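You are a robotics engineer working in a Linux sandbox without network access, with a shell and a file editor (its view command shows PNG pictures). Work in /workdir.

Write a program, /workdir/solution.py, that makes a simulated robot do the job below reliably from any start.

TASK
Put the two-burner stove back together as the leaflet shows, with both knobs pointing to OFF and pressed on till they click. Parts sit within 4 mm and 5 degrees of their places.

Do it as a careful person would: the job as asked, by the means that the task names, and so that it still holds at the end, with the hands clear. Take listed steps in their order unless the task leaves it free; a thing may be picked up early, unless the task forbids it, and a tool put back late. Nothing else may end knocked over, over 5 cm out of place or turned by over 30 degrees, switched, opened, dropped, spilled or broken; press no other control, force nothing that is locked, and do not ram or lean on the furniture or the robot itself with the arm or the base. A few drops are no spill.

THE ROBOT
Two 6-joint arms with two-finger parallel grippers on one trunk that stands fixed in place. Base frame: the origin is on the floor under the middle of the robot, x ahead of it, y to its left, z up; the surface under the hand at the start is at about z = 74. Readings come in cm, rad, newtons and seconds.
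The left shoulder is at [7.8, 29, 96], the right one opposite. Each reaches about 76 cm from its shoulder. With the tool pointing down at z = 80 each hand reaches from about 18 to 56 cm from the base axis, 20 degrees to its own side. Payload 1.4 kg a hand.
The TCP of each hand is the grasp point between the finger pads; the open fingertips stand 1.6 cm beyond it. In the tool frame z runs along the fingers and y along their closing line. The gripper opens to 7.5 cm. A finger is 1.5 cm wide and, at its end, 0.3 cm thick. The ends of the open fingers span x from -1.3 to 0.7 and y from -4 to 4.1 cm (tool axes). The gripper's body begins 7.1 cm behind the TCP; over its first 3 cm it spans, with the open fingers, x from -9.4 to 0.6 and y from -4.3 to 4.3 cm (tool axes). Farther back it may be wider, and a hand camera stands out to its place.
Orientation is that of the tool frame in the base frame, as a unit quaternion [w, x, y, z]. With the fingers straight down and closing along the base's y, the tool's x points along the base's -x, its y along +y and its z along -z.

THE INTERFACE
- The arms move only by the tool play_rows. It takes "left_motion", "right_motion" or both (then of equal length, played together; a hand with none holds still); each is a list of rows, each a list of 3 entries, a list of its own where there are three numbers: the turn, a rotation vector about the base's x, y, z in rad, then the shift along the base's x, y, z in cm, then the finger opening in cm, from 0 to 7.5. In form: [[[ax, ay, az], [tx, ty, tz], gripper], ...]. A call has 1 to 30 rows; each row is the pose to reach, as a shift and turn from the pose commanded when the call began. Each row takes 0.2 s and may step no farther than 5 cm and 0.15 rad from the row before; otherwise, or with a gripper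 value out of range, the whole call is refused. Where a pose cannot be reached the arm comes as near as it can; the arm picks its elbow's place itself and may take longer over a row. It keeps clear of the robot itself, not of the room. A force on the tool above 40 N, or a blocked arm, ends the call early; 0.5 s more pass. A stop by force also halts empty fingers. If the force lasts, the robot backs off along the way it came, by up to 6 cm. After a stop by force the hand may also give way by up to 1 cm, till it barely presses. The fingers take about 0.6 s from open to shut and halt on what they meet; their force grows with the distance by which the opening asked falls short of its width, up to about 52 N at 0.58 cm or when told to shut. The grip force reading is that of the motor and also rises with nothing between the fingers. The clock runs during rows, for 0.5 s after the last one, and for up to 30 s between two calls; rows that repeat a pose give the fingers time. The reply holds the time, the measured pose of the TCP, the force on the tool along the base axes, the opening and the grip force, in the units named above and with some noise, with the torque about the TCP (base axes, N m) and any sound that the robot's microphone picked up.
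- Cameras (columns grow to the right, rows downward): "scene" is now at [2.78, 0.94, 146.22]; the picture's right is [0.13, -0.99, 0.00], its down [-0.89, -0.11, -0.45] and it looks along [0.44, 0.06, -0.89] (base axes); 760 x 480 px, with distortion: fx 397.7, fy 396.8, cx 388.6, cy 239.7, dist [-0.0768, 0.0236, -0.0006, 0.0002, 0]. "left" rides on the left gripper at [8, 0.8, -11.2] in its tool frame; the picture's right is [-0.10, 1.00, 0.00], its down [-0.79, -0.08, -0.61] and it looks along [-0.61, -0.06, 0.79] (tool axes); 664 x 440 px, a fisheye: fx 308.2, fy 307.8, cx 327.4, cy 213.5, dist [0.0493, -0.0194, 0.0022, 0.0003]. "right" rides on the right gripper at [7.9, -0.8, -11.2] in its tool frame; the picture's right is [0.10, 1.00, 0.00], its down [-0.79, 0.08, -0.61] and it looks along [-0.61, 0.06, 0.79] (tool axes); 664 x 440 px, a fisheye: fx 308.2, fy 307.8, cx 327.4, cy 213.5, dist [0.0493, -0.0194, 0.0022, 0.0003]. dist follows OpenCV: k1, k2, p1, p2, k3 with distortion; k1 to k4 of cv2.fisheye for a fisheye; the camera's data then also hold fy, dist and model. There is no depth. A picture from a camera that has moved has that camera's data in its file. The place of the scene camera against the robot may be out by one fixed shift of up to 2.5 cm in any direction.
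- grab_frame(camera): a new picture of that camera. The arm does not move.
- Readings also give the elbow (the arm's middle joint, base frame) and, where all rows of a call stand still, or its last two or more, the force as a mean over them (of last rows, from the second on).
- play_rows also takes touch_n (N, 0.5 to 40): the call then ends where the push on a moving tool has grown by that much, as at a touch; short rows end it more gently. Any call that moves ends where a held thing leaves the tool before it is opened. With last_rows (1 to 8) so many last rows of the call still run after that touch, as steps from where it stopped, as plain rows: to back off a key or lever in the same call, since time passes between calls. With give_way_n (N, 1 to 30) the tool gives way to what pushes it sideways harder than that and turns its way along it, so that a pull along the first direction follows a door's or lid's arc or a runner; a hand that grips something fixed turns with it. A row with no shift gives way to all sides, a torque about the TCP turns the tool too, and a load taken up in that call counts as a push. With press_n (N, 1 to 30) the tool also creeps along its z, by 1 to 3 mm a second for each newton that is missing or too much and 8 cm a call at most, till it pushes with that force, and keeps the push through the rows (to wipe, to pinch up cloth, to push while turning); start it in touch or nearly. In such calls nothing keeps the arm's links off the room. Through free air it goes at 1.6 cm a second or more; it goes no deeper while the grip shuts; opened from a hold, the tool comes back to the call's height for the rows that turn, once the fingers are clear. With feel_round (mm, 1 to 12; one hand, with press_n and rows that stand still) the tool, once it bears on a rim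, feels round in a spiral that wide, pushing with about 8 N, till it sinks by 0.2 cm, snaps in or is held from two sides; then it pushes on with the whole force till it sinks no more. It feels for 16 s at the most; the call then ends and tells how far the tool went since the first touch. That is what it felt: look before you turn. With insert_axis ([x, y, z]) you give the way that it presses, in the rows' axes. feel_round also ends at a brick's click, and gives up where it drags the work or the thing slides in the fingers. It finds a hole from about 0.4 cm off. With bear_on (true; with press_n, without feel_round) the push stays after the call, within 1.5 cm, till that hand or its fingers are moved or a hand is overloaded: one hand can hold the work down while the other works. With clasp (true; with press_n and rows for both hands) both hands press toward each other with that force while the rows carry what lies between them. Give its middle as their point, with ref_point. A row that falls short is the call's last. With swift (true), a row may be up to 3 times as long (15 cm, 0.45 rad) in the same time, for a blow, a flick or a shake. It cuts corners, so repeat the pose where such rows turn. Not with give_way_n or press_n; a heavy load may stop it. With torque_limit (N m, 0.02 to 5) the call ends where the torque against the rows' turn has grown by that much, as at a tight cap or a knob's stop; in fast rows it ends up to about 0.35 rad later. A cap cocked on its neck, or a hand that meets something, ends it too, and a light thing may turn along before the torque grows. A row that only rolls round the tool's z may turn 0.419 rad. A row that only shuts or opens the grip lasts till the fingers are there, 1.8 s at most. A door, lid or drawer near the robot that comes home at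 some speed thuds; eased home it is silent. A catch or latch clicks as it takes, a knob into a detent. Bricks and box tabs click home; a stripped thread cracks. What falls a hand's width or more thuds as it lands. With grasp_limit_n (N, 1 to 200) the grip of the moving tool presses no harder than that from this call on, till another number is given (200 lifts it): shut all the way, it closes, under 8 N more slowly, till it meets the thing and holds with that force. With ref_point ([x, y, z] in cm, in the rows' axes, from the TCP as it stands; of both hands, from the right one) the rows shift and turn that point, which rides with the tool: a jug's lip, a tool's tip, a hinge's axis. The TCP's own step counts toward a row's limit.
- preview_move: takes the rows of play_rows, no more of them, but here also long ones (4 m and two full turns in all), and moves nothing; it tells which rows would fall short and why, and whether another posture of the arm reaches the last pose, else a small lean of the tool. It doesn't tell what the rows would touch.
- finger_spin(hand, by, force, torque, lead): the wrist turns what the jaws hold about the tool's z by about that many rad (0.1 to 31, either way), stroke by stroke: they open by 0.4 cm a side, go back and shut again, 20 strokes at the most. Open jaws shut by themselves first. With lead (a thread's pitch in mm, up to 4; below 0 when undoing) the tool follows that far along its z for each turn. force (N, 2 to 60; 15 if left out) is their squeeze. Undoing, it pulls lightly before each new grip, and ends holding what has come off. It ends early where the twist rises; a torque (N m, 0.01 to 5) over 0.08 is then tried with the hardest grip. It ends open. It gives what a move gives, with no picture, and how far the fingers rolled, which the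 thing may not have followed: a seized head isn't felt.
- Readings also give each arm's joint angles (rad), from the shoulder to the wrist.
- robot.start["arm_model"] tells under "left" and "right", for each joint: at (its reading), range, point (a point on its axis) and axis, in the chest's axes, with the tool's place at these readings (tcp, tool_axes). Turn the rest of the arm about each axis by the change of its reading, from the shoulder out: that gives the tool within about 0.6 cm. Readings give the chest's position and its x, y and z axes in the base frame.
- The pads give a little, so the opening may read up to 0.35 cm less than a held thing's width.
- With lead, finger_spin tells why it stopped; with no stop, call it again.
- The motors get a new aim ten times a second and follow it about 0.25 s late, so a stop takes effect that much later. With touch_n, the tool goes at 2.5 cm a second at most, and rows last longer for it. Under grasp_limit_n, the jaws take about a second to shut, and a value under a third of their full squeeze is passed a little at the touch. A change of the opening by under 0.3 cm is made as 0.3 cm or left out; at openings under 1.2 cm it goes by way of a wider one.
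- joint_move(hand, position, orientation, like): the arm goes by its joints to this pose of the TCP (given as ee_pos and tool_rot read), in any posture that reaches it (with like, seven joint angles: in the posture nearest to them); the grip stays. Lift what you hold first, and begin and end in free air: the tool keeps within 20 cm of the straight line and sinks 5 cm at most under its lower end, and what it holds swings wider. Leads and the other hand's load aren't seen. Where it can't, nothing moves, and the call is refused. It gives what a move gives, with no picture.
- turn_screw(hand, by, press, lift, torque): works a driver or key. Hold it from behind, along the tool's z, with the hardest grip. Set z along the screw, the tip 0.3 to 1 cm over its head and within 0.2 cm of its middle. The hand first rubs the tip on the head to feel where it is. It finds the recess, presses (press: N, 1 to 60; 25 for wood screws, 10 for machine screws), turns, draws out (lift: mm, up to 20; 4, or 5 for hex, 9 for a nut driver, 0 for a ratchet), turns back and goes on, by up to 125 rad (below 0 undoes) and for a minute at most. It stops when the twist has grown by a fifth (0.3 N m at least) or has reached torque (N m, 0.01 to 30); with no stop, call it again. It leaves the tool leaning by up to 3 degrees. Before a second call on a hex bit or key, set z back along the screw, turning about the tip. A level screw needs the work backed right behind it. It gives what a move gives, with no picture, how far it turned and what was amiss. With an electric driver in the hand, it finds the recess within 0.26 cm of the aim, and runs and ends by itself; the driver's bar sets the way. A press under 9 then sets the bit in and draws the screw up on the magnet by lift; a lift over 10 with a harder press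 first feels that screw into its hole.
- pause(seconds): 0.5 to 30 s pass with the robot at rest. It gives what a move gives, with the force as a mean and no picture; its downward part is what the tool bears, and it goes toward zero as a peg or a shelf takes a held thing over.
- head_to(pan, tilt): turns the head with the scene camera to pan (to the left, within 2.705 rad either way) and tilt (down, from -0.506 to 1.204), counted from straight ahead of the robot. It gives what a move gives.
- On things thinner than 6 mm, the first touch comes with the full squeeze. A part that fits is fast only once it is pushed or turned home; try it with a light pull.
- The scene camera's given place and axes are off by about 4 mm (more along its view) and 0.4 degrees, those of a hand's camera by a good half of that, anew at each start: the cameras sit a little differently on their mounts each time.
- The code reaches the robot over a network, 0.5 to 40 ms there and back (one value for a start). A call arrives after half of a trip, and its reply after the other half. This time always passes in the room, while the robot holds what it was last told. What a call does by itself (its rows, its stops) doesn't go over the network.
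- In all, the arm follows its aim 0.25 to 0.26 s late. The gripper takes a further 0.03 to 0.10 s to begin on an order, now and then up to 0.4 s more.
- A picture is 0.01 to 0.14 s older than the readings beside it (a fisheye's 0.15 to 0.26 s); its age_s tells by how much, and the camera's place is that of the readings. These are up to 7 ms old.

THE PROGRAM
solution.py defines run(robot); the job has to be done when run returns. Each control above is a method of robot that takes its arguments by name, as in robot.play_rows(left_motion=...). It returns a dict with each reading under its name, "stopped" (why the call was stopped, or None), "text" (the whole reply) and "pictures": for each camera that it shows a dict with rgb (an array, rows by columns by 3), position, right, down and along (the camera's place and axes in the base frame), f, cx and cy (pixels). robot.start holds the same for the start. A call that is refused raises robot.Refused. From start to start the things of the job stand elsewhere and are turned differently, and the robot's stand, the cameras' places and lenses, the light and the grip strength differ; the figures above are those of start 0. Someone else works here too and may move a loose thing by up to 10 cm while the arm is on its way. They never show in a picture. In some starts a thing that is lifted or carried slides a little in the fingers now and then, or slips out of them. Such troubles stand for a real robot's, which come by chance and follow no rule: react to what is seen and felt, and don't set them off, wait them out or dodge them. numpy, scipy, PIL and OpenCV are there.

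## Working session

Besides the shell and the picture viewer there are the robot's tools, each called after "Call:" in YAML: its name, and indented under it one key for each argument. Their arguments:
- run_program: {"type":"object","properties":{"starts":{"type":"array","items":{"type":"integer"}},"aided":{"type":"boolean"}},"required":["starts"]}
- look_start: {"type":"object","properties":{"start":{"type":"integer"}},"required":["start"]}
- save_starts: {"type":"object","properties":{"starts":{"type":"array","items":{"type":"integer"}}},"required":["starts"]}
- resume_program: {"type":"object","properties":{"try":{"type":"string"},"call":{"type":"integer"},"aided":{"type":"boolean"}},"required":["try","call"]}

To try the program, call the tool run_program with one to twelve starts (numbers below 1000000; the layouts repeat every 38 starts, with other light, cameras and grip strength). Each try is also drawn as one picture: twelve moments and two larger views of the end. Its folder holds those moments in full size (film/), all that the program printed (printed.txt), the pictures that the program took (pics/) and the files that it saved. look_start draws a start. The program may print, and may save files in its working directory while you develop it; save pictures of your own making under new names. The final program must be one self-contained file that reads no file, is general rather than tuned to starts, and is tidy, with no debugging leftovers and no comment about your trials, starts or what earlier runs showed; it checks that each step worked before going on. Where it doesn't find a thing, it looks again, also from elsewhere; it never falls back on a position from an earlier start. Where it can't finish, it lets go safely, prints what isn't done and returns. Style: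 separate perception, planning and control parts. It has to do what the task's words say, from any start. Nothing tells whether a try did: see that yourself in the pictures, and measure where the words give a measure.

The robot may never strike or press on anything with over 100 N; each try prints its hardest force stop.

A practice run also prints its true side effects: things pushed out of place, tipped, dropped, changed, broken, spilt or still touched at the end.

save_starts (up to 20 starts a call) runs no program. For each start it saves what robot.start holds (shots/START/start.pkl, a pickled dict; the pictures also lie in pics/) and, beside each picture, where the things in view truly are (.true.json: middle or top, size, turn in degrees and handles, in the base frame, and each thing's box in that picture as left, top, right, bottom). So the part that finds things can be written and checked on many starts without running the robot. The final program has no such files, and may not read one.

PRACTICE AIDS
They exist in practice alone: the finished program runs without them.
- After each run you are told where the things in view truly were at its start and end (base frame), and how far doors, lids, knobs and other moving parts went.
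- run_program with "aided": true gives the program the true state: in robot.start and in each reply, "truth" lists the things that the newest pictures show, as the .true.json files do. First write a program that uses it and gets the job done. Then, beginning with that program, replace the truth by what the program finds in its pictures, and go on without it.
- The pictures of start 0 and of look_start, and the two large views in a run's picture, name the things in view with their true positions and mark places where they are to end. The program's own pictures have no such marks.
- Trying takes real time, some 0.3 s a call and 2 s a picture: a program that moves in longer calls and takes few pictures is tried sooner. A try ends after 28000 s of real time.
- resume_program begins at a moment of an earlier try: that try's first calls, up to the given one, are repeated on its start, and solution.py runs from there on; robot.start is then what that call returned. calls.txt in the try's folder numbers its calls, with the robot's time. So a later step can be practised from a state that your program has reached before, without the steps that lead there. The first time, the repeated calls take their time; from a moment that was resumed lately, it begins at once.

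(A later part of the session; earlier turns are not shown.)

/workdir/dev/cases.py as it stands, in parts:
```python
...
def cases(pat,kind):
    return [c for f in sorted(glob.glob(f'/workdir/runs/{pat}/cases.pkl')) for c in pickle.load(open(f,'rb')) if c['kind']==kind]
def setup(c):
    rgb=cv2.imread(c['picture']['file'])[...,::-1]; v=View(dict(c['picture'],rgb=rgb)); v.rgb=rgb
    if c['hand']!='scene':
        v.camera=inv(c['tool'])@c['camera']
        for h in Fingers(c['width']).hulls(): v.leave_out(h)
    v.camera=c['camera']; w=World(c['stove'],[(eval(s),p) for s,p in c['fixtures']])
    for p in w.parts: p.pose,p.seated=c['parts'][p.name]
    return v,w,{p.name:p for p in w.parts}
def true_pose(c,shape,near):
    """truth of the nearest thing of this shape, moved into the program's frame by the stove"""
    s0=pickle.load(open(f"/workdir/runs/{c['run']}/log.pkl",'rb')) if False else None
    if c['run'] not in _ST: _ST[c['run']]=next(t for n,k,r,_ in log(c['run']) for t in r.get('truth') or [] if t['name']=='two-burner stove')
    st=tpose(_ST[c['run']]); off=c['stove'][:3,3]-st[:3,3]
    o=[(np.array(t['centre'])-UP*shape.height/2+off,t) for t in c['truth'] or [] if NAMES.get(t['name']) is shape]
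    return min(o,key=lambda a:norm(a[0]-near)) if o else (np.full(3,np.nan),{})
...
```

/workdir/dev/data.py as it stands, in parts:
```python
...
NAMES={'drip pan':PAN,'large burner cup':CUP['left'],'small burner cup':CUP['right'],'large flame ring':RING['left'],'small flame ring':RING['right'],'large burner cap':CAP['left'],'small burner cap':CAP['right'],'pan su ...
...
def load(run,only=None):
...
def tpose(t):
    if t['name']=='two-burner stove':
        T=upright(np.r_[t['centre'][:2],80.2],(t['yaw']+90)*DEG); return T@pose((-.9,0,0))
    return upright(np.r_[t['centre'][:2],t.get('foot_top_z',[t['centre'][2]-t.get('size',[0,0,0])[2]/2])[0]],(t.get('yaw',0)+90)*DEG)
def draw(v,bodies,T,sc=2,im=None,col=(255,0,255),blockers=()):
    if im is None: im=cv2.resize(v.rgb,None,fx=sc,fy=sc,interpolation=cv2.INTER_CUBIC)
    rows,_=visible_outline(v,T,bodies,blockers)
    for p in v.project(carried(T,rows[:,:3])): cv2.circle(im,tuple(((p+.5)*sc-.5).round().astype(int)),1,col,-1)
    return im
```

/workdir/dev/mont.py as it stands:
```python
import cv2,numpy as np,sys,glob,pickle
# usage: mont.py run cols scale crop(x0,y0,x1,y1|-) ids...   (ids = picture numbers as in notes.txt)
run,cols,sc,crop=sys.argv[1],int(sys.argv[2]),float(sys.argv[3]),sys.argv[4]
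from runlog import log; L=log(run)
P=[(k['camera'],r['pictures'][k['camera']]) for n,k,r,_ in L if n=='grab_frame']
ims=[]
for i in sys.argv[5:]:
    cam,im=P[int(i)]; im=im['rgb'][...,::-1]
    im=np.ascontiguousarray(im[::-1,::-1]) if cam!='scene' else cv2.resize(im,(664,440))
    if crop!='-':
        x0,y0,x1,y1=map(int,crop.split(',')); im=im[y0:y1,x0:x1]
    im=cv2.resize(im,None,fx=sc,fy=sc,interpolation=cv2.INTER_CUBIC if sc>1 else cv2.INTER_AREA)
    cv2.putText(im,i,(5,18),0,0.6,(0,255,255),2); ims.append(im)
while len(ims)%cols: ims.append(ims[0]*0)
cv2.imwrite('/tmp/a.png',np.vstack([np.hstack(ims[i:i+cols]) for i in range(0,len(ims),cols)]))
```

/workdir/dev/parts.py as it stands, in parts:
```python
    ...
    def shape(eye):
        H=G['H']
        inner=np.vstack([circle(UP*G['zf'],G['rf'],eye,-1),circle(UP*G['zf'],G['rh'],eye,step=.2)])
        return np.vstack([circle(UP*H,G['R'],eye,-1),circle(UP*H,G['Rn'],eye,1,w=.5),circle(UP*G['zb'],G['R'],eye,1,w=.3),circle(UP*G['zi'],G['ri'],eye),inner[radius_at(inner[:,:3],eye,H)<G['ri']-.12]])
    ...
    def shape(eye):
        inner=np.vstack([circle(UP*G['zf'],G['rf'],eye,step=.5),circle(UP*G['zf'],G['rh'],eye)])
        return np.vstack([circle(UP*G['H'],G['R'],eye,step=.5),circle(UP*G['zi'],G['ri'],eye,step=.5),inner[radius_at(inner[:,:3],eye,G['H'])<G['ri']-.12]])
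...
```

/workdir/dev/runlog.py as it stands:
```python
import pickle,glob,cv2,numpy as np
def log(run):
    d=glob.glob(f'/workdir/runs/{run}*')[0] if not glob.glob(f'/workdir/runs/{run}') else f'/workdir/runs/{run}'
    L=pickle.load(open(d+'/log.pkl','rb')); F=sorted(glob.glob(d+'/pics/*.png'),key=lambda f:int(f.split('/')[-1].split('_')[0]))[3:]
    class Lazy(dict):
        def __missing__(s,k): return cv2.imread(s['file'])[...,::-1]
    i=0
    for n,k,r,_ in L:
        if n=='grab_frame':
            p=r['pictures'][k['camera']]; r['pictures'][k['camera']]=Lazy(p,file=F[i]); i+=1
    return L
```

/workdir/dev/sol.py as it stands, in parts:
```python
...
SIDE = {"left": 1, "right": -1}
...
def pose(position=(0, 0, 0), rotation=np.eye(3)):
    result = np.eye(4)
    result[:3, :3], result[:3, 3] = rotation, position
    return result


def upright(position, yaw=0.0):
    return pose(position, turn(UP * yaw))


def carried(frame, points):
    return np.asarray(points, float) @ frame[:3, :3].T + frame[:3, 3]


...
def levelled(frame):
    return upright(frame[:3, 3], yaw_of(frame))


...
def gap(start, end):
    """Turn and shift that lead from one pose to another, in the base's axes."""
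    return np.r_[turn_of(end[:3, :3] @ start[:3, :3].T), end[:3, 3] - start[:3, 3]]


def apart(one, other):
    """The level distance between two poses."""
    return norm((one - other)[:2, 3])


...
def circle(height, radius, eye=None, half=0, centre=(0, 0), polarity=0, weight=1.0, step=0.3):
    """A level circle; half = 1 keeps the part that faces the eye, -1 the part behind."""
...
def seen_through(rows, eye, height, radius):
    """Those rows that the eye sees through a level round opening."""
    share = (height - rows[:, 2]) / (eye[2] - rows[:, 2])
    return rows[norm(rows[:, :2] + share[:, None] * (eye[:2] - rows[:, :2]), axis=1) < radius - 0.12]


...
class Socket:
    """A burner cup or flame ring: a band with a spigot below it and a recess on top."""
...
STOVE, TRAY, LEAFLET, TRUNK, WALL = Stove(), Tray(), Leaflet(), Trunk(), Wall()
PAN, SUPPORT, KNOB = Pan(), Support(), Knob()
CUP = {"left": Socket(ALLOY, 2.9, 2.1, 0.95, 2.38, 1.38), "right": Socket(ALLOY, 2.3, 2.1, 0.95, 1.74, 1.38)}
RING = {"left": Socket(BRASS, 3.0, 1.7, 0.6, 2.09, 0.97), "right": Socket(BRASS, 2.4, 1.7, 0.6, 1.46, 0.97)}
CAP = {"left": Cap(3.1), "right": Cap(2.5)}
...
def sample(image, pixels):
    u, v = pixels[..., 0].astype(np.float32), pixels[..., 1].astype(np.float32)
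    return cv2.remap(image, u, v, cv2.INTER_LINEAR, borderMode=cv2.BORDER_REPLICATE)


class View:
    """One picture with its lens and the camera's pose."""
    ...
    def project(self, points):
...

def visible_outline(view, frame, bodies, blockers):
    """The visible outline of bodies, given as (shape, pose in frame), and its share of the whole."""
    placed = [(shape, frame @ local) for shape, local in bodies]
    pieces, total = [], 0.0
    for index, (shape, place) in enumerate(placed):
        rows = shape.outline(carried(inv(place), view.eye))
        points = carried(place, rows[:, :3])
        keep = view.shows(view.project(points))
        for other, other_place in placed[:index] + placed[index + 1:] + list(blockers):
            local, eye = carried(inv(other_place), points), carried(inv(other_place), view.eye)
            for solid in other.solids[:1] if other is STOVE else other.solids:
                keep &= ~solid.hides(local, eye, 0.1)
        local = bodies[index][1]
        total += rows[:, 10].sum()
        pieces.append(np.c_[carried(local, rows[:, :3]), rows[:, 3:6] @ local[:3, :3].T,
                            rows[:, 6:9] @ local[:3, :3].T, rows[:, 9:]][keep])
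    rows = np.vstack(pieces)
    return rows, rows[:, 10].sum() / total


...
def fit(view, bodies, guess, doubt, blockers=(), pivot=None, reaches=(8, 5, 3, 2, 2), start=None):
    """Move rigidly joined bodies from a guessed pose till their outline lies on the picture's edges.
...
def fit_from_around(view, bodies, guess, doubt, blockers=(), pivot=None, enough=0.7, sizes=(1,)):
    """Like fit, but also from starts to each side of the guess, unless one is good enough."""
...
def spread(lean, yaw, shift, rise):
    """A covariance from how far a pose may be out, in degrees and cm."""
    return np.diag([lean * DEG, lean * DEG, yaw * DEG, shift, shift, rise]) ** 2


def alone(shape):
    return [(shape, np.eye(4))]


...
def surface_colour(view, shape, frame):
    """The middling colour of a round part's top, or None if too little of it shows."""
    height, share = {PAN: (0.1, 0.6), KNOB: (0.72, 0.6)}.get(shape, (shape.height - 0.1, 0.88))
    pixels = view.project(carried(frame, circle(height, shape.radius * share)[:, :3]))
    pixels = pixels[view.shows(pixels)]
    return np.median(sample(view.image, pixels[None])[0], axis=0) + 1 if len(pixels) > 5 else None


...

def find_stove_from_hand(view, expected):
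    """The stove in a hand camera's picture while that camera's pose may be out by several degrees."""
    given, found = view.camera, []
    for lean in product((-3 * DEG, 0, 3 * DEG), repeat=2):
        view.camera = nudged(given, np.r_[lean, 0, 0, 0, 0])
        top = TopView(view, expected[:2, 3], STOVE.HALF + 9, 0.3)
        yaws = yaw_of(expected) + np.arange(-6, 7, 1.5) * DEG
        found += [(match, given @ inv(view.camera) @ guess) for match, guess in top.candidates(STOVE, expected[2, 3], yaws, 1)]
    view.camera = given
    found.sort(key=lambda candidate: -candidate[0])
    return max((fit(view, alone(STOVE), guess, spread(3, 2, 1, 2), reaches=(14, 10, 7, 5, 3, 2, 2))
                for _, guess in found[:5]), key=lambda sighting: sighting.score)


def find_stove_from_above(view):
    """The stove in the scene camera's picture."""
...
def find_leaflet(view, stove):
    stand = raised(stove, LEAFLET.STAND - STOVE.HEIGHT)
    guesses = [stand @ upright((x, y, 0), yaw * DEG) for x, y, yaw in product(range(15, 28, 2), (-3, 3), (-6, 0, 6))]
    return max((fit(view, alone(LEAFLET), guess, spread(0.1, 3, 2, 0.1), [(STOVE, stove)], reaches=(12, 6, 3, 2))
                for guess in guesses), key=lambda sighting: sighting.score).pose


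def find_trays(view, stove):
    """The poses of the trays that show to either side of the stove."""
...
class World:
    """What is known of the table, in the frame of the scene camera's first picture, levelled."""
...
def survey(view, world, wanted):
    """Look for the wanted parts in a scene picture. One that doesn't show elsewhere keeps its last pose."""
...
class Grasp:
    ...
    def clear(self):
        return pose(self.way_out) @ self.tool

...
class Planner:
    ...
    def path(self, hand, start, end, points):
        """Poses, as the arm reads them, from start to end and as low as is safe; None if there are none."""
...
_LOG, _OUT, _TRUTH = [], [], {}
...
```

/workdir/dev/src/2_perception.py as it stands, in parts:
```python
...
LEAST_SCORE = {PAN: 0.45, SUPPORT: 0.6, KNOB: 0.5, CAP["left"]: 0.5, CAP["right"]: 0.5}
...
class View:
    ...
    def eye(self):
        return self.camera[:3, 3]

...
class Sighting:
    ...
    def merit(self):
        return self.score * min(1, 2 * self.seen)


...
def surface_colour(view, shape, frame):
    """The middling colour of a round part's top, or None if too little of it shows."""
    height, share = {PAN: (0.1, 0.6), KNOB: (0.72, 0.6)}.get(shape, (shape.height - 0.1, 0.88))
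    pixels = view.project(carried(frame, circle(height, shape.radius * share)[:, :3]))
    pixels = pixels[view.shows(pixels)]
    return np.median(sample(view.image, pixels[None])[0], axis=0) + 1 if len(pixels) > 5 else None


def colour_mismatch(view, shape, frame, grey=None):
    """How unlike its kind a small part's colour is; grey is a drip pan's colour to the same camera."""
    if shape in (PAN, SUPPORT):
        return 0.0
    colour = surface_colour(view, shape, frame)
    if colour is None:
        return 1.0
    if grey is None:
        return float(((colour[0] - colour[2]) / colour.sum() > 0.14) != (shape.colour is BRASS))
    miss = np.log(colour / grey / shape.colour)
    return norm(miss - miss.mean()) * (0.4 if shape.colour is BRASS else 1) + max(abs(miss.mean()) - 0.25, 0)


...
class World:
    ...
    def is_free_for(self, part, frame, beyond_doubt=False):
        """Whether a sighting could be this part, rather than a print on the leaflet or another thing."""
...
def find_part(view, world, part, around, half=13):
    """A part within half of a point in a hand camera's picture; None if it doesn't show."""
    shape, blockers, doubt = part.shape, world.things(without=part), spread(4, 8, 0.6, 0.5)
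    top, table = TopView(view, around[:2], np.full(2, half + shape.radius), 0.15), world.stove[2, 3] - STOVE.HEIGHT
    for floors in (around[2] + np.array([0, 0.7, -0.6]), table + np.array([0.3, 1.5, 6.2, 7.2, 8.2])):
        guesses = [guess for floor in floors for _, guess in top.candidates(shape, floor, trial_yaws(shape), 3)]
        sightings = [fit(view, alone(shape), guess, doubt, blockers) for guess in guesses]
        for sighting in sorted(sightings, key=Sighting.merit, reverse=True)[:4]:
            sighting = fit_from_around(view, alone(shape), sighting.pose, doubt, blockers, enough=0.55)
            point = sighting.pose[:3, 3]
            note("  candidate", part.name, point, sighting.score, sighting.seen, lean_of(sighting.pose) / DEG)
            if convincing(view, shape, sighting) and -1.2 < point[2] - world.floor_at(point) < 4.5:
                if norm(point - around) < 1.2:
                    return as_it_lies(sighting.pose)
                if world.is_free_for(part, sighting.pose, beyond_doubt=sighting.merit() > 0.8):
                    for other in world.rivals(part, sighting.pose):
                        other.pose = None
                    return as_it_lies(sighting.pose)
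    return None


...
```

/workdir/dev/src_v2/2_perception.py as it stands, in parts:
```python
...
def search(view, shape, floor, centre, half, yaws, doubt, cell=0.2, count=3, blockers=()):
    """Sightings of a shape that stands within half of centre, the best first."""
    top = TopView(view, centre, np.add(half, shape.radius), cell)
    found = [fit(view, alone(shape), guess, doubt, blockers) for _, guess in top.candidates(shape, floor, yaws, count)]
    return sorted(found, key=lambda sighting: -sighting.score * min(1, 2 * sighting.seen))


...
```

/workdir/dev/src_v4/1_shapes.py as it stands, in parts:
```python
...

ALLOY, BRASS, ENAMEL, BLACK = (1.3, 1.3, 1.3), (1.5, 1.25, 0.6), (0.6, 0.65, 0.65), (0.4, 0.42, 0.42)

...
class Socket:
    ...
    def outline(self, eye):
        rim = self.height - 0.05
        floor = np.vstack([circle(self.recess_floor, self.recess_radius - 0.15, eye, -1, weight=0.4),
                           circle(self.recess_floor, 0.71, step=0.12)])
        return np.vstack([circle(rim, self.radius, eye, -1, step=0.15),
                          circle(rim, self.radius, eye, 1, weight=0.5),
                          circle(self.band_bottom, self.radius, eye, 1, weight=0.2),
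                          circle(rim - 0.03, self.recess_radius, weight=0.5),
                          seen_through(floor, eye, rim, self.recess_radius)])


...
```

```bash
cd /workdir/dev && cat > surv.py <<'EOF'
"""surv.py [-v] run-or-shot... : the first survey on a run's first scene picture, against the truth."""
import sys,os,json
from data import *
import sol
def first_scene(name):
    if name.isdigit():
        st=pickle.load(open(f'/workdir/shots/{name}/start.pkl','rb')); d=json.load(open(glob.glob(f'/workdir/shots/{name}/pics/*scene*.true.json')[0]))
        return st['pictures']['scene'],(d if isinstance(d,list) else d.get('things',d))
    n,k,r,_=next(e for e in log(name) if e[0]=='grab_frame'); p=r['pictures']['scene']; return dict(p,rgb=p['rgb']),r.get('truth')
def mapped(name):
    pic,truth=first_scene(name); view=View(pic); view.rgb=pic['rgb']; cache=f'/tmp/map_{name}.pkl'
    if not os.path.exists(cache):
        stove=find_stove_from_above(view); S=levelled(stove.pose); view.camera=S@inv(stove.pose)@view.camera
        pickle.dump((S,view.camera,list(find_trays(view,S)),find_leaflet(view,S),stove.score),open(cache,'wb'))
    S,view.camera,trays,leaf,score=pickle.load(open(cache,'rb'))
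    w=World(S,[(TRAY,t) for t in trays]+[(LEAFLET,leaf)])
    off=S[:3,3]-tpose(next(t for t in truth if t['name']=='two-burner stove'))[:3,3]
    T=[(NAMES[t['name']],np.array(t['centre'])+off,t) for t in truth if t['name'] in NAMES]
    return view,w,T
def label(shape): return next(k for k,v in NAMES.items() if v is shape)
def short(n): return n[0]+n.split()[-1][:3]
if __name__=='__main__':
    verbose='-v' in sys.argv
    for name in [a for a in sys.argv[1:] if a!='-v']:
        view,w,T=mapped(name); sol._OUT.clear(); si=sol.spots_in
        def spy(*a):
            s=si(*a)
            if verbose:
                for spot in s:
                    fr=next(iter(spot.values()))[1]; t=min(T,key=lambda t:norm(t[1][:2]-fr[:2,3]))
                    print('   ',fr[:2,3],short(label(t[0])) if norm(t[1][:2]-fr[:2,3])<2.5 else '-',{short(label(k)):round(float(v[0]),2) for k,v in spot.items()})
            return s
        sol.spots_in=spy; survey(view,w,w.parts); sol.spots_in=si; bad=[]
        for p in w.parts:
            ts=[t for t in T if t[0] is p.shape]
            if p.pose is None:
                if len(ts)>sum(q.shape is p.shape and q.pose is not None for q in w.parts): bad.append(short(p.name)+':none')
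            elif not any(norm(t[1][:2]-p.pose[:2,3])<1.6 for t in ts): bad.append(f'{short(p.name)}:{p.pose[:2,3].round()}'+('' if ts else '(hidden)'))
        print(name,len(w.fixtures)-1,bad,flush=True)
EOF
time python surv.py -v 020_start9; sed -n 1,12p ../runs/020_start9/notes.txt | cut -c1-120;  python mont.py 020_start9 1 2.4 30,100,660,330 0
```

```text
    [ 31.14 -46.8 ] dpan {'dpan': 0.23}
    [30.21 51.11] dpan {'dpan': 0.18}
    [ 51.05 -47.37] psup {'psup': 0.33}
    [50.84 49.46] psup {'psup': 0.32}
    [46.46 33.48] lrin {'lcup': 0.1, 'lrin': 0.47, 'srin': 0.17}
    [ 52.25 -32.97] lcup {'lcup': 0.14, 'scup': 0.43, 'srin': 0.31, 'scap': 0.08}
    [ 63.19 -30.78] srin {'lcup': 0.1, 'lrin': 0.08, 'srin': 0.25, 'scap': 0.01}
    [54.34 33.9 ] scup {'scup': 0.35, 'srin': 0.24}
    [35.88 35.41] scap {'srin': 0.01, 'scap': 0.18}
    [ 32.29 -32.11] lcap {'lcap': 0.21}
    [26.9  31.32] skno {'skno': 0.27}
    [ 25.03 -30.14] skno {'skno': 0.28}
020_start9 2 ['lcup:[ 63. -31.]', 'scup:[ 53. -33.]', 'srin:[55. 34.]']
[4,0] survey left drip pan [30.21 51.11] 0.18 [0.22 0.18]
[4,0] survey right drip pan [ 31.14 -46.8 ] 0.22 [0.22 0.17]
[4,0] survey left pan support [50.84 49.46] 0.32 [0.32 0.32]
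[4,0] survey right pan support [ 51.05 -47.37] 0.32 [0.32 0.32]
[4,0] survey large burner cup [ 63.19 -30.78] 0.10 [ 0.14  0.1   0.09 -1.  ]
[4,0] survey small burner cup [ 52.64 -33.05] 0.43 [ 0.43  0.34 -1.   -1.  ]
[4,0] survey large flame ring [46.7  33.66] 0.47 [ 0.47  0.08 -1.   -1.  ]
[4,0] survey small flame ring [54.71 34.14] 0.24 [0.31 0.25 0.24 0.17]
[4,0] survey large burner cap [ 32.29 -32.11] 0.20 [ 0.2 -1.  -1.  -1. ]
[4,0] survey small burner cap [36.18 35.73] 0.18 [ 0.18  0.07  0.01 -1.  ]
[4,0] survey left knob [26.9  31.32] 0.27 [ 0.27  0.27 -1.   -1.  ]
[4,0] survey right knob [ 25.03 -30.14] 0.28 [ 0.28  0.27 -1.   -1.  ]
real	0m16.213s
user	0m16.019s
sys	0m0.306s
```

View /tmp/a.png

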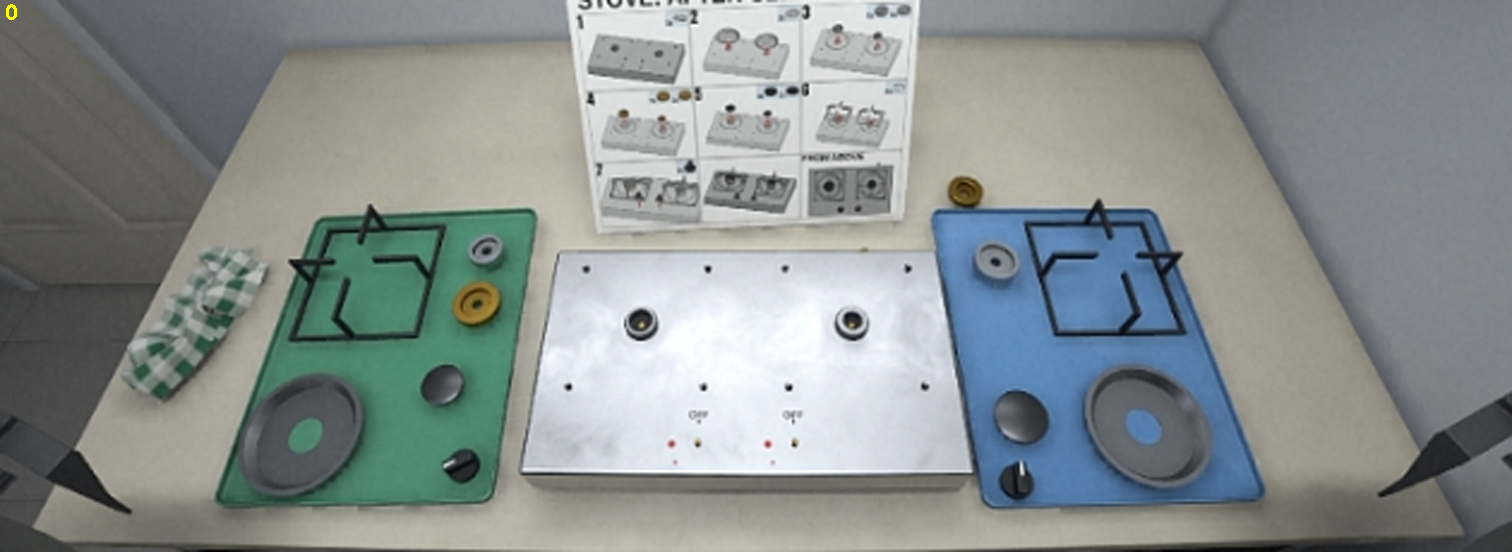

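```bash
cd /workdir/dev && cat > /tmp/sc.py <<'EOF'
import glob,re,numpy as np,collections
D=collections.defaultdict(list)
for f in glob.glob('/workdir/runs/019_*/notes.txt')+glob.glob('/workdir/runs/020_*/notes.txt'):
    L=open(f).read().split('\n')
    for i,l in enumerate(L[:-3]):
        if 'candidate' in l and '  seen' in L[i+1]:
            name=re.search(r'candidate (.*?) \[',l).group(1); sc,seen,lean=map(float,l.split(']')[-1].split())
            confirmed='follow' in L[i+2] and '  seen' in L[i+3]
            if confirmed: D[name.replace('left ','').replace('right ','')].append((sc,seen))
for k,v in D.items(): v=np.array(v); print(k,len(v),np.sort(v[:,0])[:5],np.median(v[:,0]),'seen',np.sort(v[:,1])[:2])
EOF
python /tmp/sc.py
```

```text
drip pan 44 [0.46 0.57 0.58 0.58 0.59] 0.65 seen [0.82 0.84]
large burner cup 33 [0.63 0.64 0.64 0.66 0.66] 0.74 seen [0.9 0.9]
small burner cup 24 [0.53 0.62 0.71 0.71 0.72] 0.76 seen [1. 1.]
large flame ring 18 [0.74 0.75 0.77 0.77 0.77] 0.795 seen [1. 1.]
small flame ring 19 [0.74 0.74 0.77 0.77 0.79] 0.81 seen [1. 1.]
large burner cap 26 [0.64 0.65 0.67 0.67 0.68] 0.8 seen [0.88 1.  ]
small burner cap 25 [0.65 0.66 0.67 0.68 0.7 ] 0.76 seen [1. 1.]
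pan support 34 [0.78 0.79 0.81 0.85 0.86] 0.89 seen [0.79 0.8 ]
knob 38 [0.74 0.75 0.78 0.78 0.79] 0.845 seen [0.89 1.  ]
```

Call:
save_starts:
  starts: [38,39,40,41,42,43,44,45,46,47,48,49,50,51,52,54,55,56,57,58]

```text
shots/38: start.pkl, pics/000_scene.true.json, pics/000_right.true.json, pics/000_left.true.json
shots/39: start.pkl, pics/000_scene.true.json, pics/000_right.true.json, pics/000_left.true.json
shots/40: start.pkl, pics/000_scene.true.json, pics/000_right.true.json, pics/000_left.true.json
shots/41: start.pkl, pics/000_scene.true.json, pics/000_right.true.json, pics/000_left.true.json
shots/42: start.pkl, pics/000_scene.true.json, pics/000_right.true.json, pics/000_left.true.json
shots/43: start.pkl, pics/000_scene.true.json, pics/000_right.true.json, pics/000_left.true.json
shots/44: start.pkl, pics/000_scene.true.json, pics/000_right.true.json, pics/000_left.true.json
shots/45: start.pkl, pics/000_scene.true.json, pics/000_right.true.json, pics/000_left.true.json
shots/46: start.pkl, pics/000_scene.true.json, pics/000_right.true.json, pics/000_left.true.json
shots/47: start.pkl, pics/000_scene.true.json, pics/000_right.true.json, pics/000_left.true.json
shots/48: start.pkl, pics/000_scene.true.json, pics/000_right.true.json, pics/000_left.true.json
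shots/49: start.pkl, pics/000_scene.true.json, pics/000_right.true.json, pics/000_left.true.json
shots/50: start.pkl, pics/000_scene.true.json, pics/000_right.true.json, pics/000_left.true.json
shots/51: start.pkl, pics/000_scene.true.json, pics/000_right.true.json, pics/000_left.true.json
shots/52: start.pkl, pics/000_scene.true.json, pics/000_right.true.json, pics/000_left.true.json
shots/54: start.pkl, pics/000_scene.true.json, pics/000_right.true.json, pics/000_left.true.json
shots/55: start.pkl, pics/000_scene.true.json, pics/000_right.true.json, pics/000_left.true.json
shots/56: start.pkl, pics/000_scene.true.json, pics/000_right.true.json, pics/000_left.true.json
shots/57: start.pkl, pics/000_scene.true.json, pics/000_right.true.json, pics/000_left.true.json
shots/58: start.pkl, pics/000_scene.true.json, pics/000_right.true.json, pics/000_left.true.json
```

```bash
cd /workdir/dev && cat > /tmp/col.py <<'EOF'
import sys; sys.path.insert(0,'/workdir/dev')
from surv import *
out=[]
for name in sys.argv[2:]:
    try: view,w,T=mapped(name)
    except Exception as e: print(name,repr(e)); continue
    def fr(t): return upright(np.r_[t[1][:2],t[1][2]-t[0].height/2])
    g=[surface_colour(view,PAN,fr(t)) for t in T if t[0] is PAN]; g=np.mean([x for x in g if x is not None],axis=0)
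    for t in T:
        if t[0] in (PAN,SUPPORT): continue
        s=t[0]; f=fit(view,alone(s),fr(t),spread(2,8,.3,.2),reaches=(2,2)); row=[]
        for share in (0.5,0.7,0.88):
            px=view.project(carried(f.pose,circle(s.height-.2 if s is not KNOB else .72,s.radius*share)[:,:3])); row.append(np.median(sample(view.image,px[None])[0],axis=0)+1)
        out.append((name,label(s),f.score,g,np.array(row)))
pickle.dump(out,open(sys.argv[1],'wb'))
EOF
R=$(ls ../runs | grep -E "^0(16|19|20)_"); (python /tmp/col.py /tmp/col1.pkl $R > /tmp/c1.txt 2>&1 &); python /tmp/col.py /tmp/col2.pkl 38 39 40 41 42 43 44 45 46 47 48 49 50 51 52 54 55 56 57 58 21 23 24 0 2; while pgrep -f col.py >/dev/null; do sleep 3; done; cat /tmp/c1.txt; python - <<'EOF'
import pickle,numpy as np
np.set_printoptions(precision=2,suppress=True,linewidth=200)
O=pickle.load(open('/tmp/col1.pkl','rb'))+pickle.load(open('/tmp/col2.pkl','rb'))
for n in sorted({o[1] for o in O}):
    A=[o for o in O if o[1]==n]; print(n,len(A),'score',np.percentile([o[2] for o in A],[0,5,50]))
    for k in range(3):
        c=np.array([o[4][k] for o in A]); g=np.array([o[3] for o in A]); r=c/g
        print('    chroma',np.percentile((c[:,0]-c[:,2])/c.sum(1),[0,5,50,95,100]),'bright',np.percentile(r.mean(1),[0,5,50,95,100]),'rel',np.median(r,0))
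EOF
```

```text
large burner cap 53 score [0.69 0.71 0.77]
    chroma [-0.06 -0.05 -0.01  0.02  0.06] bright [0.61 0.64 0.75 0.85 0.89] rel [0.75 0.75 0.75]
    chroma [-0.07 -0.05 -0.01  0.02  0.06] bright [0.58 0.6  0.7  0.78 0.82] rel [0.7 0.7 0.7]
    chroma [-0.15 -0.14 -0.07 -0.04 -0.02] bright [0.55 0.61 0.67 0.75 0.77] rel [0.61 0.67 0.74]
large burner cup 53 score [0.15 0.33 0.61]
    chroma [-0.06 -0.04 -0.01  0.02  0.05] bright [0.61 0.82 1.33 1.67 1.8 ] rel [1.32 1.34 1.33]
    chroma [-0.07 -0.04 -0.01  0.02  0.06] bright [0.6  0.88 1.24 1.56 1.73] rel [1.24 1.25 1.24]
    chroma [-0.11 -0.08 -0.02  0.03  0.08] bright [0.58 0.89 1.31 1.6  1.76] rel [1.29 1.32 1.31]
large flame ring 53 score [0.05 0.45 0.79]
    chroma [0.02 0.21 0.33 0.37 0.38] bright [0.3  0.76 1.03 1.22 1.35] rel [1.5  1.14 0.44]
    chroma [0.03 0.22 0.34 0.37 0.37] bright [0.3  0.82 1.01 1.18 1.28] rel [1.49 1.13 0.43]
    chroma [-0.01  0.15  0.27  0.29  0.3 ] bright [0.29 0.8  1.11 1.29 1.42] rel [1.52 1.24 0.57]
small burner cap 53 score [0.24 0.6  0.74]
    chroma [-0.07 -0.05 -0.01  0.02  0.05] bright [0.26 0.61 0.74 0.81 0.87] rel [0.73 0.74 0.74]
    chroma [-0.07 -0.05 -0.02  0.02  0.05] bright [0.26 0.61 0.69 0.76 0.8 ] rel [0.69 0.69 0.69]
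    chroma [-0.12 -0.08 -0.04  0.01  0.02] bright [0.26 0.61 0.68 0.75 0.77] rel [0.61 0.75 0.67]
small burner cup 53 score [0.09 0.43 0.7 ]
    chroma [-0.07 -0.04 -0.02  0.02  0.04] bright [0.28 0.88 1.2  1.39 1.48] rel [1.18 1.21 1.19]
    chroma [-0.07 -0.05 -0.02  0.02  0.04] bright [0.3  0.89 1.24 1.44 1.45] rel [1.23 1.26 1.24]
    chroma [-0.07 -0.05 -0.02  0.02  0.03] bright [0.33 0.83 1.36 1.48 1.62] rel [1.3  1.42 1.35]
small flame ring 53 score [0.43 0.48 0.82]
    chroma [0.1  0.21 0.37 0.4  0.41] bright [0.57 0.61 0.77 1.03 1.06] rel [1.15 0.86 0.31]
    chroma [0.05 0.23 0.3  0.33 0.35] bright [0.6  0.76 1.04 1.35 1.41] rel [1.46 1.14 0.52]
    chroma [0.02 0.14 0.21 0.27 0.3 ] bright [0.61 0.77 1.06 1.36 1.42] rel [1.35 1.14 0.7 ]
stove knob 106 score [0.4  0.43 0.56]
    chroma [-0.11 -0.07 -0.02  0.02  0.06] bright [0.29 0.34 0.43 0.58 0.63] rel [0.42 0.43 0.43]
    chroma [-0.13 -0.08 -0.03  0.02  0.06] bright [0.31 0.35 0.42 0.57 0.62] rel [0.41 0.43 0.43]
    chroma [-0.25 -0.21 -0.09 -0.02  0.02] bright [0.28 0.38 0.48 0.64 0.68] rel [0.39 0.51 0.54]
```

```bash
cd /workdir/dev && cat > ed.py <<'EOF'
def sub(f,a,b):
    s=open('/workdir/dev/src/'+f).read(); assert s.count(a)==1,(f,a,s.count(a)); open('/workdir/dev/src/'+f,'w').write(s.replace(a,b))
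EOF
python - <<'EOF'
from ed import sub
sub('1_shapes.py',"(1.3, 1.3, 1.3), (1.5, 1.25, 0.6), (0.6, 0.65, 0.65), (0.4, 0.42, 0.42)","(1.27, 1.27, 1.27), (1.4, 1.08, 0.43), (0.72, 0.72, 0.72), (0.43, 0.43, 0.43)")
f='2_perception.py'
sub(f,'''    height, share = {PAN: (0.1, 0.6), KNOB: (0.72, 0.6)}.get(shape, (shape.height - 0.1, 0.88))
    pixels = view.project(carried(frame, circle(height, shape.radius * share)[:, :3]))
''','''    height = {PAN: 0.1, KNOB: 0.72}.get(shape, shape.height - 0.2)
    pixels = view.project(carried(frame, np.vstack([circle(height, shape.radius * share) for share in (0.5, 0.7)])[:, :3]))
''')
sub(f,'''    if colour is None:
        return 1.0
    if grey is None:
        return float(((colour[0] - colour[2]) / colour.sum() > 0.14) != (shape.colour is BRASS))
''','''    if colour is None or ((colour[0] - colour[2]) / colour.sum() > 0.14) != (shape.colour is BRASS):
        return 2.0
    if grey is None:
        return 0.0
''')
EOF
./build.sh; R=$(ls ../runs | grep -E "^0(16|19|20)_"); (python surv.py $R > /tmp/c1.txt 2>&1 &); python surv.py 38 39 40 41 42 43 44 45 46 47 48 49 50 51 52 54 55 56 57 58 21 23 24 0 2 > /tmp/c2.txt 2>&1; while pgrep -f surv.py >/dev/null; do sleep 3; done; grep -v "2 \[\]" /tmp/c1.txt /tmp/c2.txt
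```

```text
/tmp/c1.txt:020_start13 2 ['lcup:[58. 33.]', 'scup:[ 48. -29.]']
/tmp/c1.txt:020_start19 2 ['lcup:[63. 37.]', 'scup:[ 63. -27.]']
/tmp/c2.txt:38 2 ['lcup:[44. 74.]', 'scup:[ 58. -26.]', 'lrin:none', 'scap:none']
/tmp/c2.txt:39 1 ['lrin:[ 52. -38.]', 'srin:[50. 30.]', 'lsup:none']
/tmp/c2.txt:40 2 ['lcup:[66. 35.]', 'scup:[ 66. -30.]']
/tmp/c2.txt:44 1 ['lcup:[ 72. -27.]', 'scup:[ 67. -41.]', 'lrin:none']
/tmp/c2.txt:45 2 ['lcup:none', 'scup:[ 59. -23.]', 'lsup:none']
/tmp/c2.txt:46 2 ['lrin:none', 'scap:none', 'lkno:none']
/tmp/c2.txt:48 1 ['lpan:none', 'lcup:none', 'scup:[ 50. -23.]']
/tmp/c2.txt:50 2 ['lcup:none', 'rsup:none']
/tmp/c2.txt:52 2 ['lcup:[66. 41.]', 'scup:[ 59. -22.]']
/tmp/c2.txt:55 2 ['lcup:none', 'srin:none']
/tmp/c2.txt:57 1 []
/tmp/c2.txt:58 2 ['lcup:[56. 42.]', 'scup:[41. 82.]']
/tmp/c2.txt:23 1 ['lcup:none', 'srin:none']
/tmp/c2.txt:24 0 ['lcup:[61. 22.]', 'scup:[ 60. -38.]', 'lsup:none']
/tmp/c2.txt:0 1 []
```

```bash
cd /workdir/dev && cat > /tmp/z.py <<'EOF'
import sys; sys.path.insert(0,'/workdir/dev')
from surv import *
ims=[]
for name in sys.argv[1:]:
    view,w,T=mapped(name); row=[]
    for side in ('left','right'):
        t=next(t for t in T if t[0] is CUP[side]); fr=upright(np.r_[t[1][:2],t[1][2]-1.05]); u,v=view.project(t[1]).astype(int); sc=5
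        crop=lambda im: im[(v-22)*sc:(v+22)*sc,(u-22)*sc:(u+22)*sc]
        row.append(crop(cv2.resize(view.rgb,None,fx=sc,fy=sc,interpolation=cv2.INTER_CUBIC)))
        for s in (CUP['left'],CUP['right']):
            f=fit(view,alone(s),fr,spread(2,8,.4,.2),reaches=(3,2,2)); im=crop(draw(view,alone(s),f.pose,sc)).copy(); cv2.putText(im,f'{f.score:.2f}',(3,18),0,.6,(255,255,0),2); row.append(im)
    ims.append(np.hstack(row))
cv2.imwrite('/tmp/a.png',np.vstack(ims)[...,::-1])
EOF
python /tmp/z.py 020_start13 020_start19 020_start9 40
```

```text
(no output)
```

View /tmp/a.png

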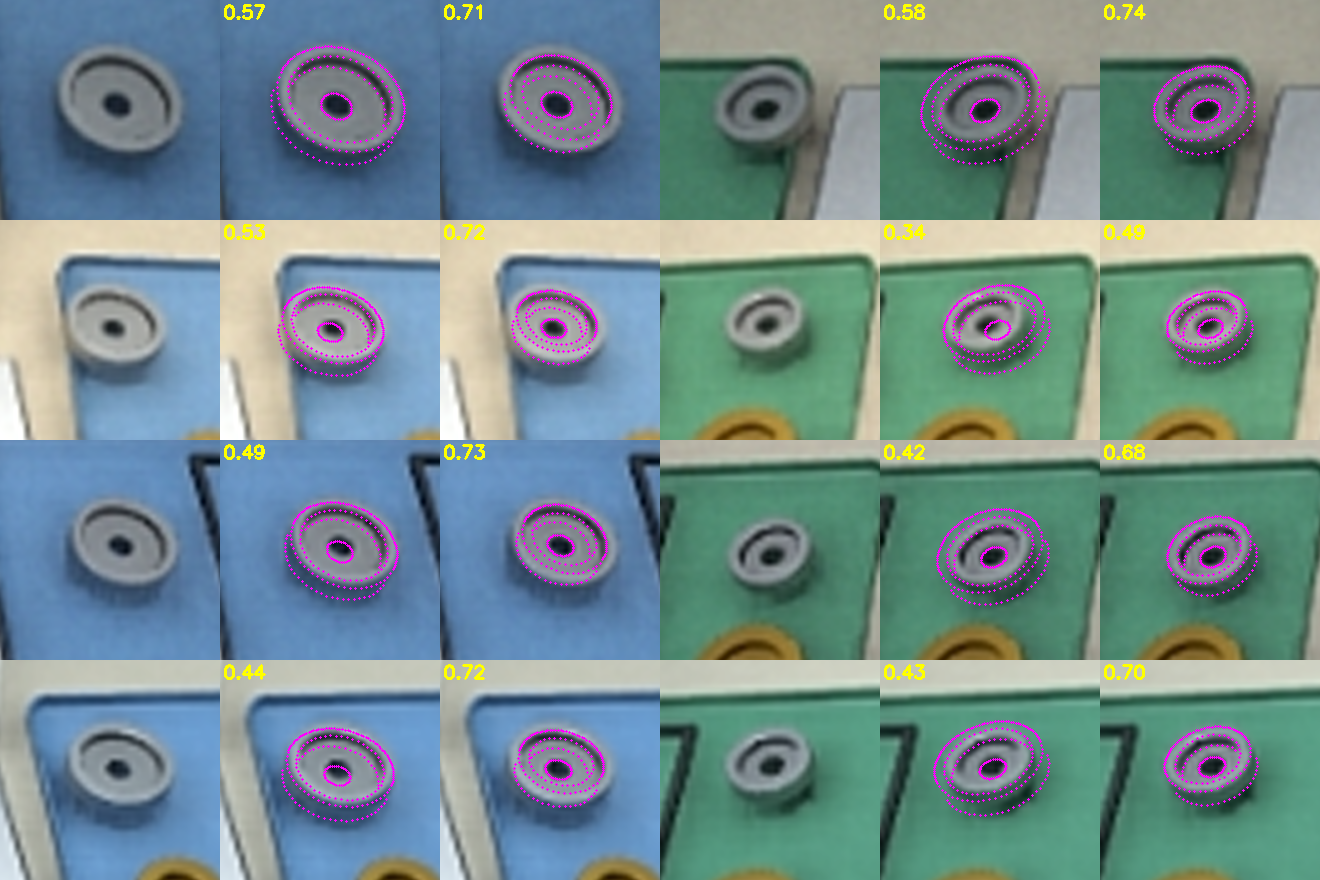

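```bash
cd /workdir/dev && cat > /tmp/rim.py <<'EOF'
import sys; sys.path.insert(0,'/workdir/dev')
from surv import *
def rim_contrast(view,shape,frame,d=0.3):
    rim=circle(shape.height-.1,shape.radius,carried(inv(frame),view.eye),-1)
    inside,outside=(np.log(sample(view.image,view.project(carried(frame,rim[:,:3]+s*rim[:,6:9]))[None])[0]+5) for s in (-d,d))
    step=outside-inside
    return np.median(norm(step-step.mean(1,keepdims=True),axis=1))
O={}
for name in sys.argv[1:]:
    view,w,T=mapped(name)
    for K,kn in ((CUP,'cup'),(RING,'ring'),(CAP,'cap')):
      for side in SIDE:
        t=next((t for t in T if t[0] is K[side]),None)
        if t is None: continue
        fr=upright(np.r_[t[1][:2],t[1][2]-t[0].height/2]); r={}
        for hyp in SIDE:
            f=fit(view,alone(K[hyp]),fr,spread(2,8,.4,.2),reaches=(3,2,2)); r[hyp]=(f.score,rim_contrast(view,K[hyp],f.pose),rim_contrast(view,K[hyp],f.pose,.4))
        other='left' if side=='right' else 'right'
        O.setdefault((kn,side),[]).append(r[side]+r[other])
for k,v in O.items():
    v=np.array(v); print(k,'true',np.percentile(v[:,1],[0,10,50]),'wrong',np.percentile(v[:,4],[50,90,100]))
    for c in (1,2): print('      margin',[np.sort(v[:,0]-v[:,3]+g*(v[:,c]-v[:,c+3]))[:3] for g in (0,1,2,3)])
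EOF
python /tmp/rim.py $(ls ../runs | grep -E "^0(16|19|20)_")
```

```text
('cup', 'left') true [0.04 0.04 0.06] wrong [0.04 0.06 0.08]
      margin [array([-0.29, -0.24, -0.24]), array([-0.22, -0.17, -0.16]), array([-0.16, -0.13, -0.1 ]), array([-0.11, -0.09, -0.02])]
      margin [array([-0.29, -0.24, -0.24]), array([-0.2 , -0.16, -0.15]), array([-0.12, -0.12, -0.06]), array([-0.08, -0.03,  0.03])]
('cup', 'right') true [0.06 0.1  0.17] wrong [0.1  0.12 0.18]
      margin [array([0.01, 0.01, 0.07]), array([0.01, 0.03, 0.12]), array([0.01, 0.05, 0.14]), array([0.01, 0.07, 0.14])]
      margin [array([0.01, 0.01, 0.07]), array([0.01, 0.03, 0.14]), array([0.02, 0.05, 0.15]), array([0.03, 0.07, 0.15])]
('ring', 'left') true [0.41 0.42 0.53] wrong [0.37 0.46 0.52]
      margin [array([0.22, 0.23, 0.23]), array([0.27, 0.27, 0.29]), array([0.32, 0.32, 0.33]), array([0.37, 0.37, 0.37])]
      margin [array([0.22, 0.23, 0.23]), array([0.25, 0.25, 0.29]), array([0.27, 0.27, 0.36]), array([0.29, 0.3 , 0.41])]
('ring', 'right') true [0.32 0.34 0.52] wrong [0.34 0.47 0.49]
      margin [array([0.1 , 0.14, 0.21]), array([0.15, 0.28, 0.31]), array([0.21, 0.4 , 0.41]), array([0.27, 0.48, 0.51])]
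      margin [array([0.1 , 0.14, 0.21]), array([0.14, 0.26, 0.31]), array([0.19, 0.39, 0.39]), array([0.24, 0.46, 0.51])]
('cap', 'left') true [0.08 0.09 0.11] wrong [0.13 0.16 0.23]
      margin [array([0.29, 0.29, 0.3 ]), array([0.27, 0.27, 0.28]), array([0.25, 0.25, 0.25]), array([0.2 , 0.21, 0.21])]
      margin [array([0.29, 0.29, 0.3 ]), array([0.27, 0.27, 0.28]), array([0.23, 0.23, 0.24]), array([0.18, 0.19, 0.2 ])]
('cap', 'right') true [0.08 0.09 0.11] wrong [0.07 0.09 0.11]
      margin [array([0.23, 0.25, 0.25]), array([0.27, 0.29, 0.3 ]), array([0.32, 0.33, 0.33]), array([0.36, 0.36, 0.36])]
      margin [array([0.23, 0.25, 0.25]), array([0.29, 0.32, 0.32]), array([0.35, 0.37, 0.38]), array([0.42, 0.42, 0.43])]
```

```bash
cd /workdir/dev && cat > /tmp/rim.py <<'EOF'
import sys; sys.path.insert(0,'/workdir/dev')
from surv import *
old=Socket.outline
def make(pr,pf,ph,wf,wr):
    def outline(self, eye):
        rim = self.height - 0.05
        floor = np.vstack([circle(self.recess_floor, self.recess_radius - 0.15, eye, -1, polarity=pf, weight=wf),
                           circle(self.recess_floor, 0.71, polarity=ph, step=0.12)])
        return np.vstack([circle(rim, self.radius, eye, -1, step=0.15),
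                          circle(rim, self.radius, eye, 1, weight=0.5),
                          circle(self.band_bottom, self.radius, eye, 1, weight=0.2),
                          circle(rim - 0.03, self.recess_radius, eye, 1, weight=0.5),
                          circle(rim - 0.03, self.recess_radius, eye, -1, polarity=pr, weight=wr),
                          seen_through(floor, eye, rim, self.recess_radius)])
    return outline
M=[mapped(n) for n in sys.argv[1:]]
for label_,fn in (('old',old),('pol',make(1,-1,1,.4,.5)),('pol heavy',make(1,-1,1,1,1.5)),('pol heavier',make(1,-1,1,2,2))):
  Socket.outline=fn; O={}
  for view,w,T in M:
    for K,kn in ((CUP,'cup'),(RING,'ring')):
      for side in SIDE:
        t=next((t for t in T if t[0] is K[side]),None)
        if t is None: continue
        fr=upright(np.r_[t[1][:2],t[1][2]-t[0].height/2]); r={}
        for hyp in SIDE:
            r[hyp]=max(fit(view,alone(K[hyp]),pose(d)@fr,spread(2,8,.4,.2),reaches=(3,2,2)).score for d in ([0,0,0],[.4,0,0],[-.4,0,0]))
        O.setdefault((kn,side),[]).append((r[side],r['left' if side=='right' else 'right']))
  print(label_)
  for k,v in O.items():
    v=np.array(v); print('  ',k,'true',np.percentile(v[:,0],[0,10,50]),'margin',np.percentile(v[:,0]-v[:,1],[0,10,50]))
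EOF
python /tmp/rim.py $(ls ../runs | grep -E "^0(16|19|20)_")
```

```text
old
   ('cup', 'left') true [0.48 0.53 0.65] margin [-0.24 -0.18  0.08]
   ('cup', 'right') true [0.54 0.63 0.73] margin [0.01 0.1  0.24]
   ('ring', 'left') true [0.76 0.77 0.79] margin [0.22 0.24 0.3 ]
   ('ring', 'right') true [0.57 0.64 0.82] margin [0.1  0.16 0.41]
pol
   ('cup', 'left') true [0.45 0.53 0.66] margin [-0.2  -0.16  0.09]
   ('cup', 'right') true [0.55 0.63 0.73] margin [0.03 0.2  0.32]
   ('ring', 'left') true [0.76 0.77 0.79] margin [0.26 0.28 0.32]
   ('ring', 'right') true [0.55 0.63 0.82] margin [0.15 0.21 0.43]
pol heavy
   ('cup', 'left') true [0.53 0.56 0.6 ] margin [-0.02  0.    0.1 ]
   ('cup', 'right') true [0.53 0.62 0.74] margin [0.1  0.25 0.37]
   ('ring', 'left') true [0.75 0.76 0.78] margin [0.24 0.25 0.3 ]
   ('ring', 'right') true [0.48 0.59 0.78] margin [0.09 0.19 0.39]
pol heavier
   ('cup', 'left') true [0.48 0.54 0.57] margin [-0.    0.04  0.09]
   ('cup', 'right') true [0.5  0.61 0.74] margin [0.09 0.24 0.37]
   ('ring', 'left') true [0.7  0.75 0.78] margin [0.2  0.21 0.26]
   ('ring', 'right') true [0.44 0.55 0.74] margin [0.08 0.18 0.37]
```

```bash
cd /workdir/dev && cat > /tmp/hv.py <<'EOF'
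import sys; sys.path.insert(0,'/workdir/dev')
from cases import *
src=open('/tmp/rim.py').read(); exec(src[src.index('old=Socket'):src.index('M=[')])
O={}
for c in cases('01[69]_*','follow'):
    if not c['shape'].startswith(('CUP','RING')) or c['result'] is None: continue
    v,w,P=setup(c); shape=eval(c['shape']); r=[]
    for fn in (old,make(1,-1,1,1,1.5),make(1,-1,1,.7,1)):
        Socket.outline=fn
        s=fit_from_around(v,alone(shape),c['expected'],c['prior'],[(eval(a),b) for a,b in c['blockers']],c['pivot'],sizes=(1,2)); r.append(s)
    O.setdefault((c['shape'][:3],'held' if c['pivot'] is not None else 'lying'),[]).append(np.r_[[s.score for s in r],[norm(gap(r[0].pose,s.pose)[3:5]) for s in r[1:]],[abs(gap(r[0].pose,s.pose)[5]) for s in r[1:]]])
for k,v in O.items(): v=np.array(v); print(k,len(v),'score min',v[:,:3].min(0),'p10',np.percentile(v[:,:3],10,0),'med',np.median(v[:,:3],0),'| dxy,dz p90',np.percentile(v[:,3:],90,0),'max',v[:,3:].max(0))
EOF
python /tmp/hv.py
```

```text
('CUP', 'lying') 55 score min [0.51 0.45 0.47] p10 [0.6  0.55 0.57] med [0.71 0.68 0.69] | dxy,dz p90 [0.05 0.02 0.04 0.02] max [0.18 0.06 0.1  0.03]
('CUP', 'held') 106 score min [0.49 0.39 0.42] p10 [0.58 0.52 0.53] med [0.69 0.61 0.63] | dxy,dz p90 [0.1  0.05 0.06 0.04] max [0.44 0.43 0.31 0.3 ]
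('RIN', 'lying') 38 score min [0.49 0.45 0.46] p10 [0.69 0.57 0.61] med [0.77 0.74 0.73] | dxy,dz p90 [0.01 0.01 0.02 0.01] max [0.07 0.05 0.05 0.03]
('RIN', 'held') 75 score min [0.48 0.35 0.35] p10 [0.58 0.4  0.41] med [0.68 0.55 0.57] | dxy,dz p90 [0.06 0.05 0.06 0.04] max [0.18 0.15 0.12 0.12]
```

```bash
cd /workdir/dev && python - <<'EOF'
from ed import sub
sub('1_shapes.py','''        rim = self.height - 0.05
        floor = np.vstack([circle(self.recess_floor, self.recess_radius - 0.15, eye, -1, weight=0.4),
                           circle(self.recess_floor, 0.71, step=0.12)])
''','''        rim = self.height - 0.05
        afar = int(eye[2] > 45)     # from afar, the shaded back of the recess is what tells the size
        floor = np.vstack([circle(self.recess_floor, self.recess_radius - 0.15, eye, -1, polarity=-afar, weight=0.4 + 0.6 * afar),
                           circle(self.recess_floor, 0.71, polarity=afar, step=0.12)])
''')
sub('1_shapes.py','''                          circle(rim - 0.03, self.recess_radius, weight=0.5),
''','''                          circle(rim - 0.03, self.recess_radius, eye, 1, weight=0.5),
                          circle(rim - 0.03, self.recess_radius, eye, -1, polarity=afar, weight=0.5 + afar),
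''')
f='2_perception.py'
sub(f,'''                if world.is_free_for(part, sighting.pose, beyond_doubt=sighting.merit() > 0.8):
''','''                if (sighting.score > LEAST_SCORE.get(shape, 0.45) + 0.13
                        and world.is_free_for(part, sighting.pose, beyond_doubt=sighting.score > 0.7)):
''')
EOF
./build.sh; cat > /tmp/fv.py <<'EOF'
import sys; sys.path.insert(0,'/workdir/dev')
from cases import *
n=0
for c in cases('01[69]_*','find'):
    v,w,P=setup(c); p=P[c['name']]
    if not isinstance(p.shape,Socket): continue
    r=find_part(v,w,p,*c['args']); n+=1; o=c['result']
    if (r is None)!=(o is None) or r is not None and apart(r,o)>.3:
        print(c['run'],c['pic'],c['name'],'old',None if o is None else o[:3,3],'new',None if r is None else r[:3,3],'true',true_pose(c,p.shape,c['args'][0])[0])
print(n)
EOF
R=$(ls ../runs | grep -E "^0(16|19|20)_"); (python /tmp/fv.py > /tmp/c1.txt 2>&1 &); python surv.py $R 38 39 40 41 42 43 44 45 46 47 48 49 50 51 52 54 55 56 57 58 21 23 24 0 2 > /tmp/c2.txt 2>&1; while pgrep -f fv.py >/dev/null; do sleep 3; done; cat /tmp/c1.txt; grep -v "2 \[\]" /tmp/c2.txt
```

```text
Still running in the background as job /tmp/bash_jobs.1000/6085c4a09dcb (pid 7625).
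```

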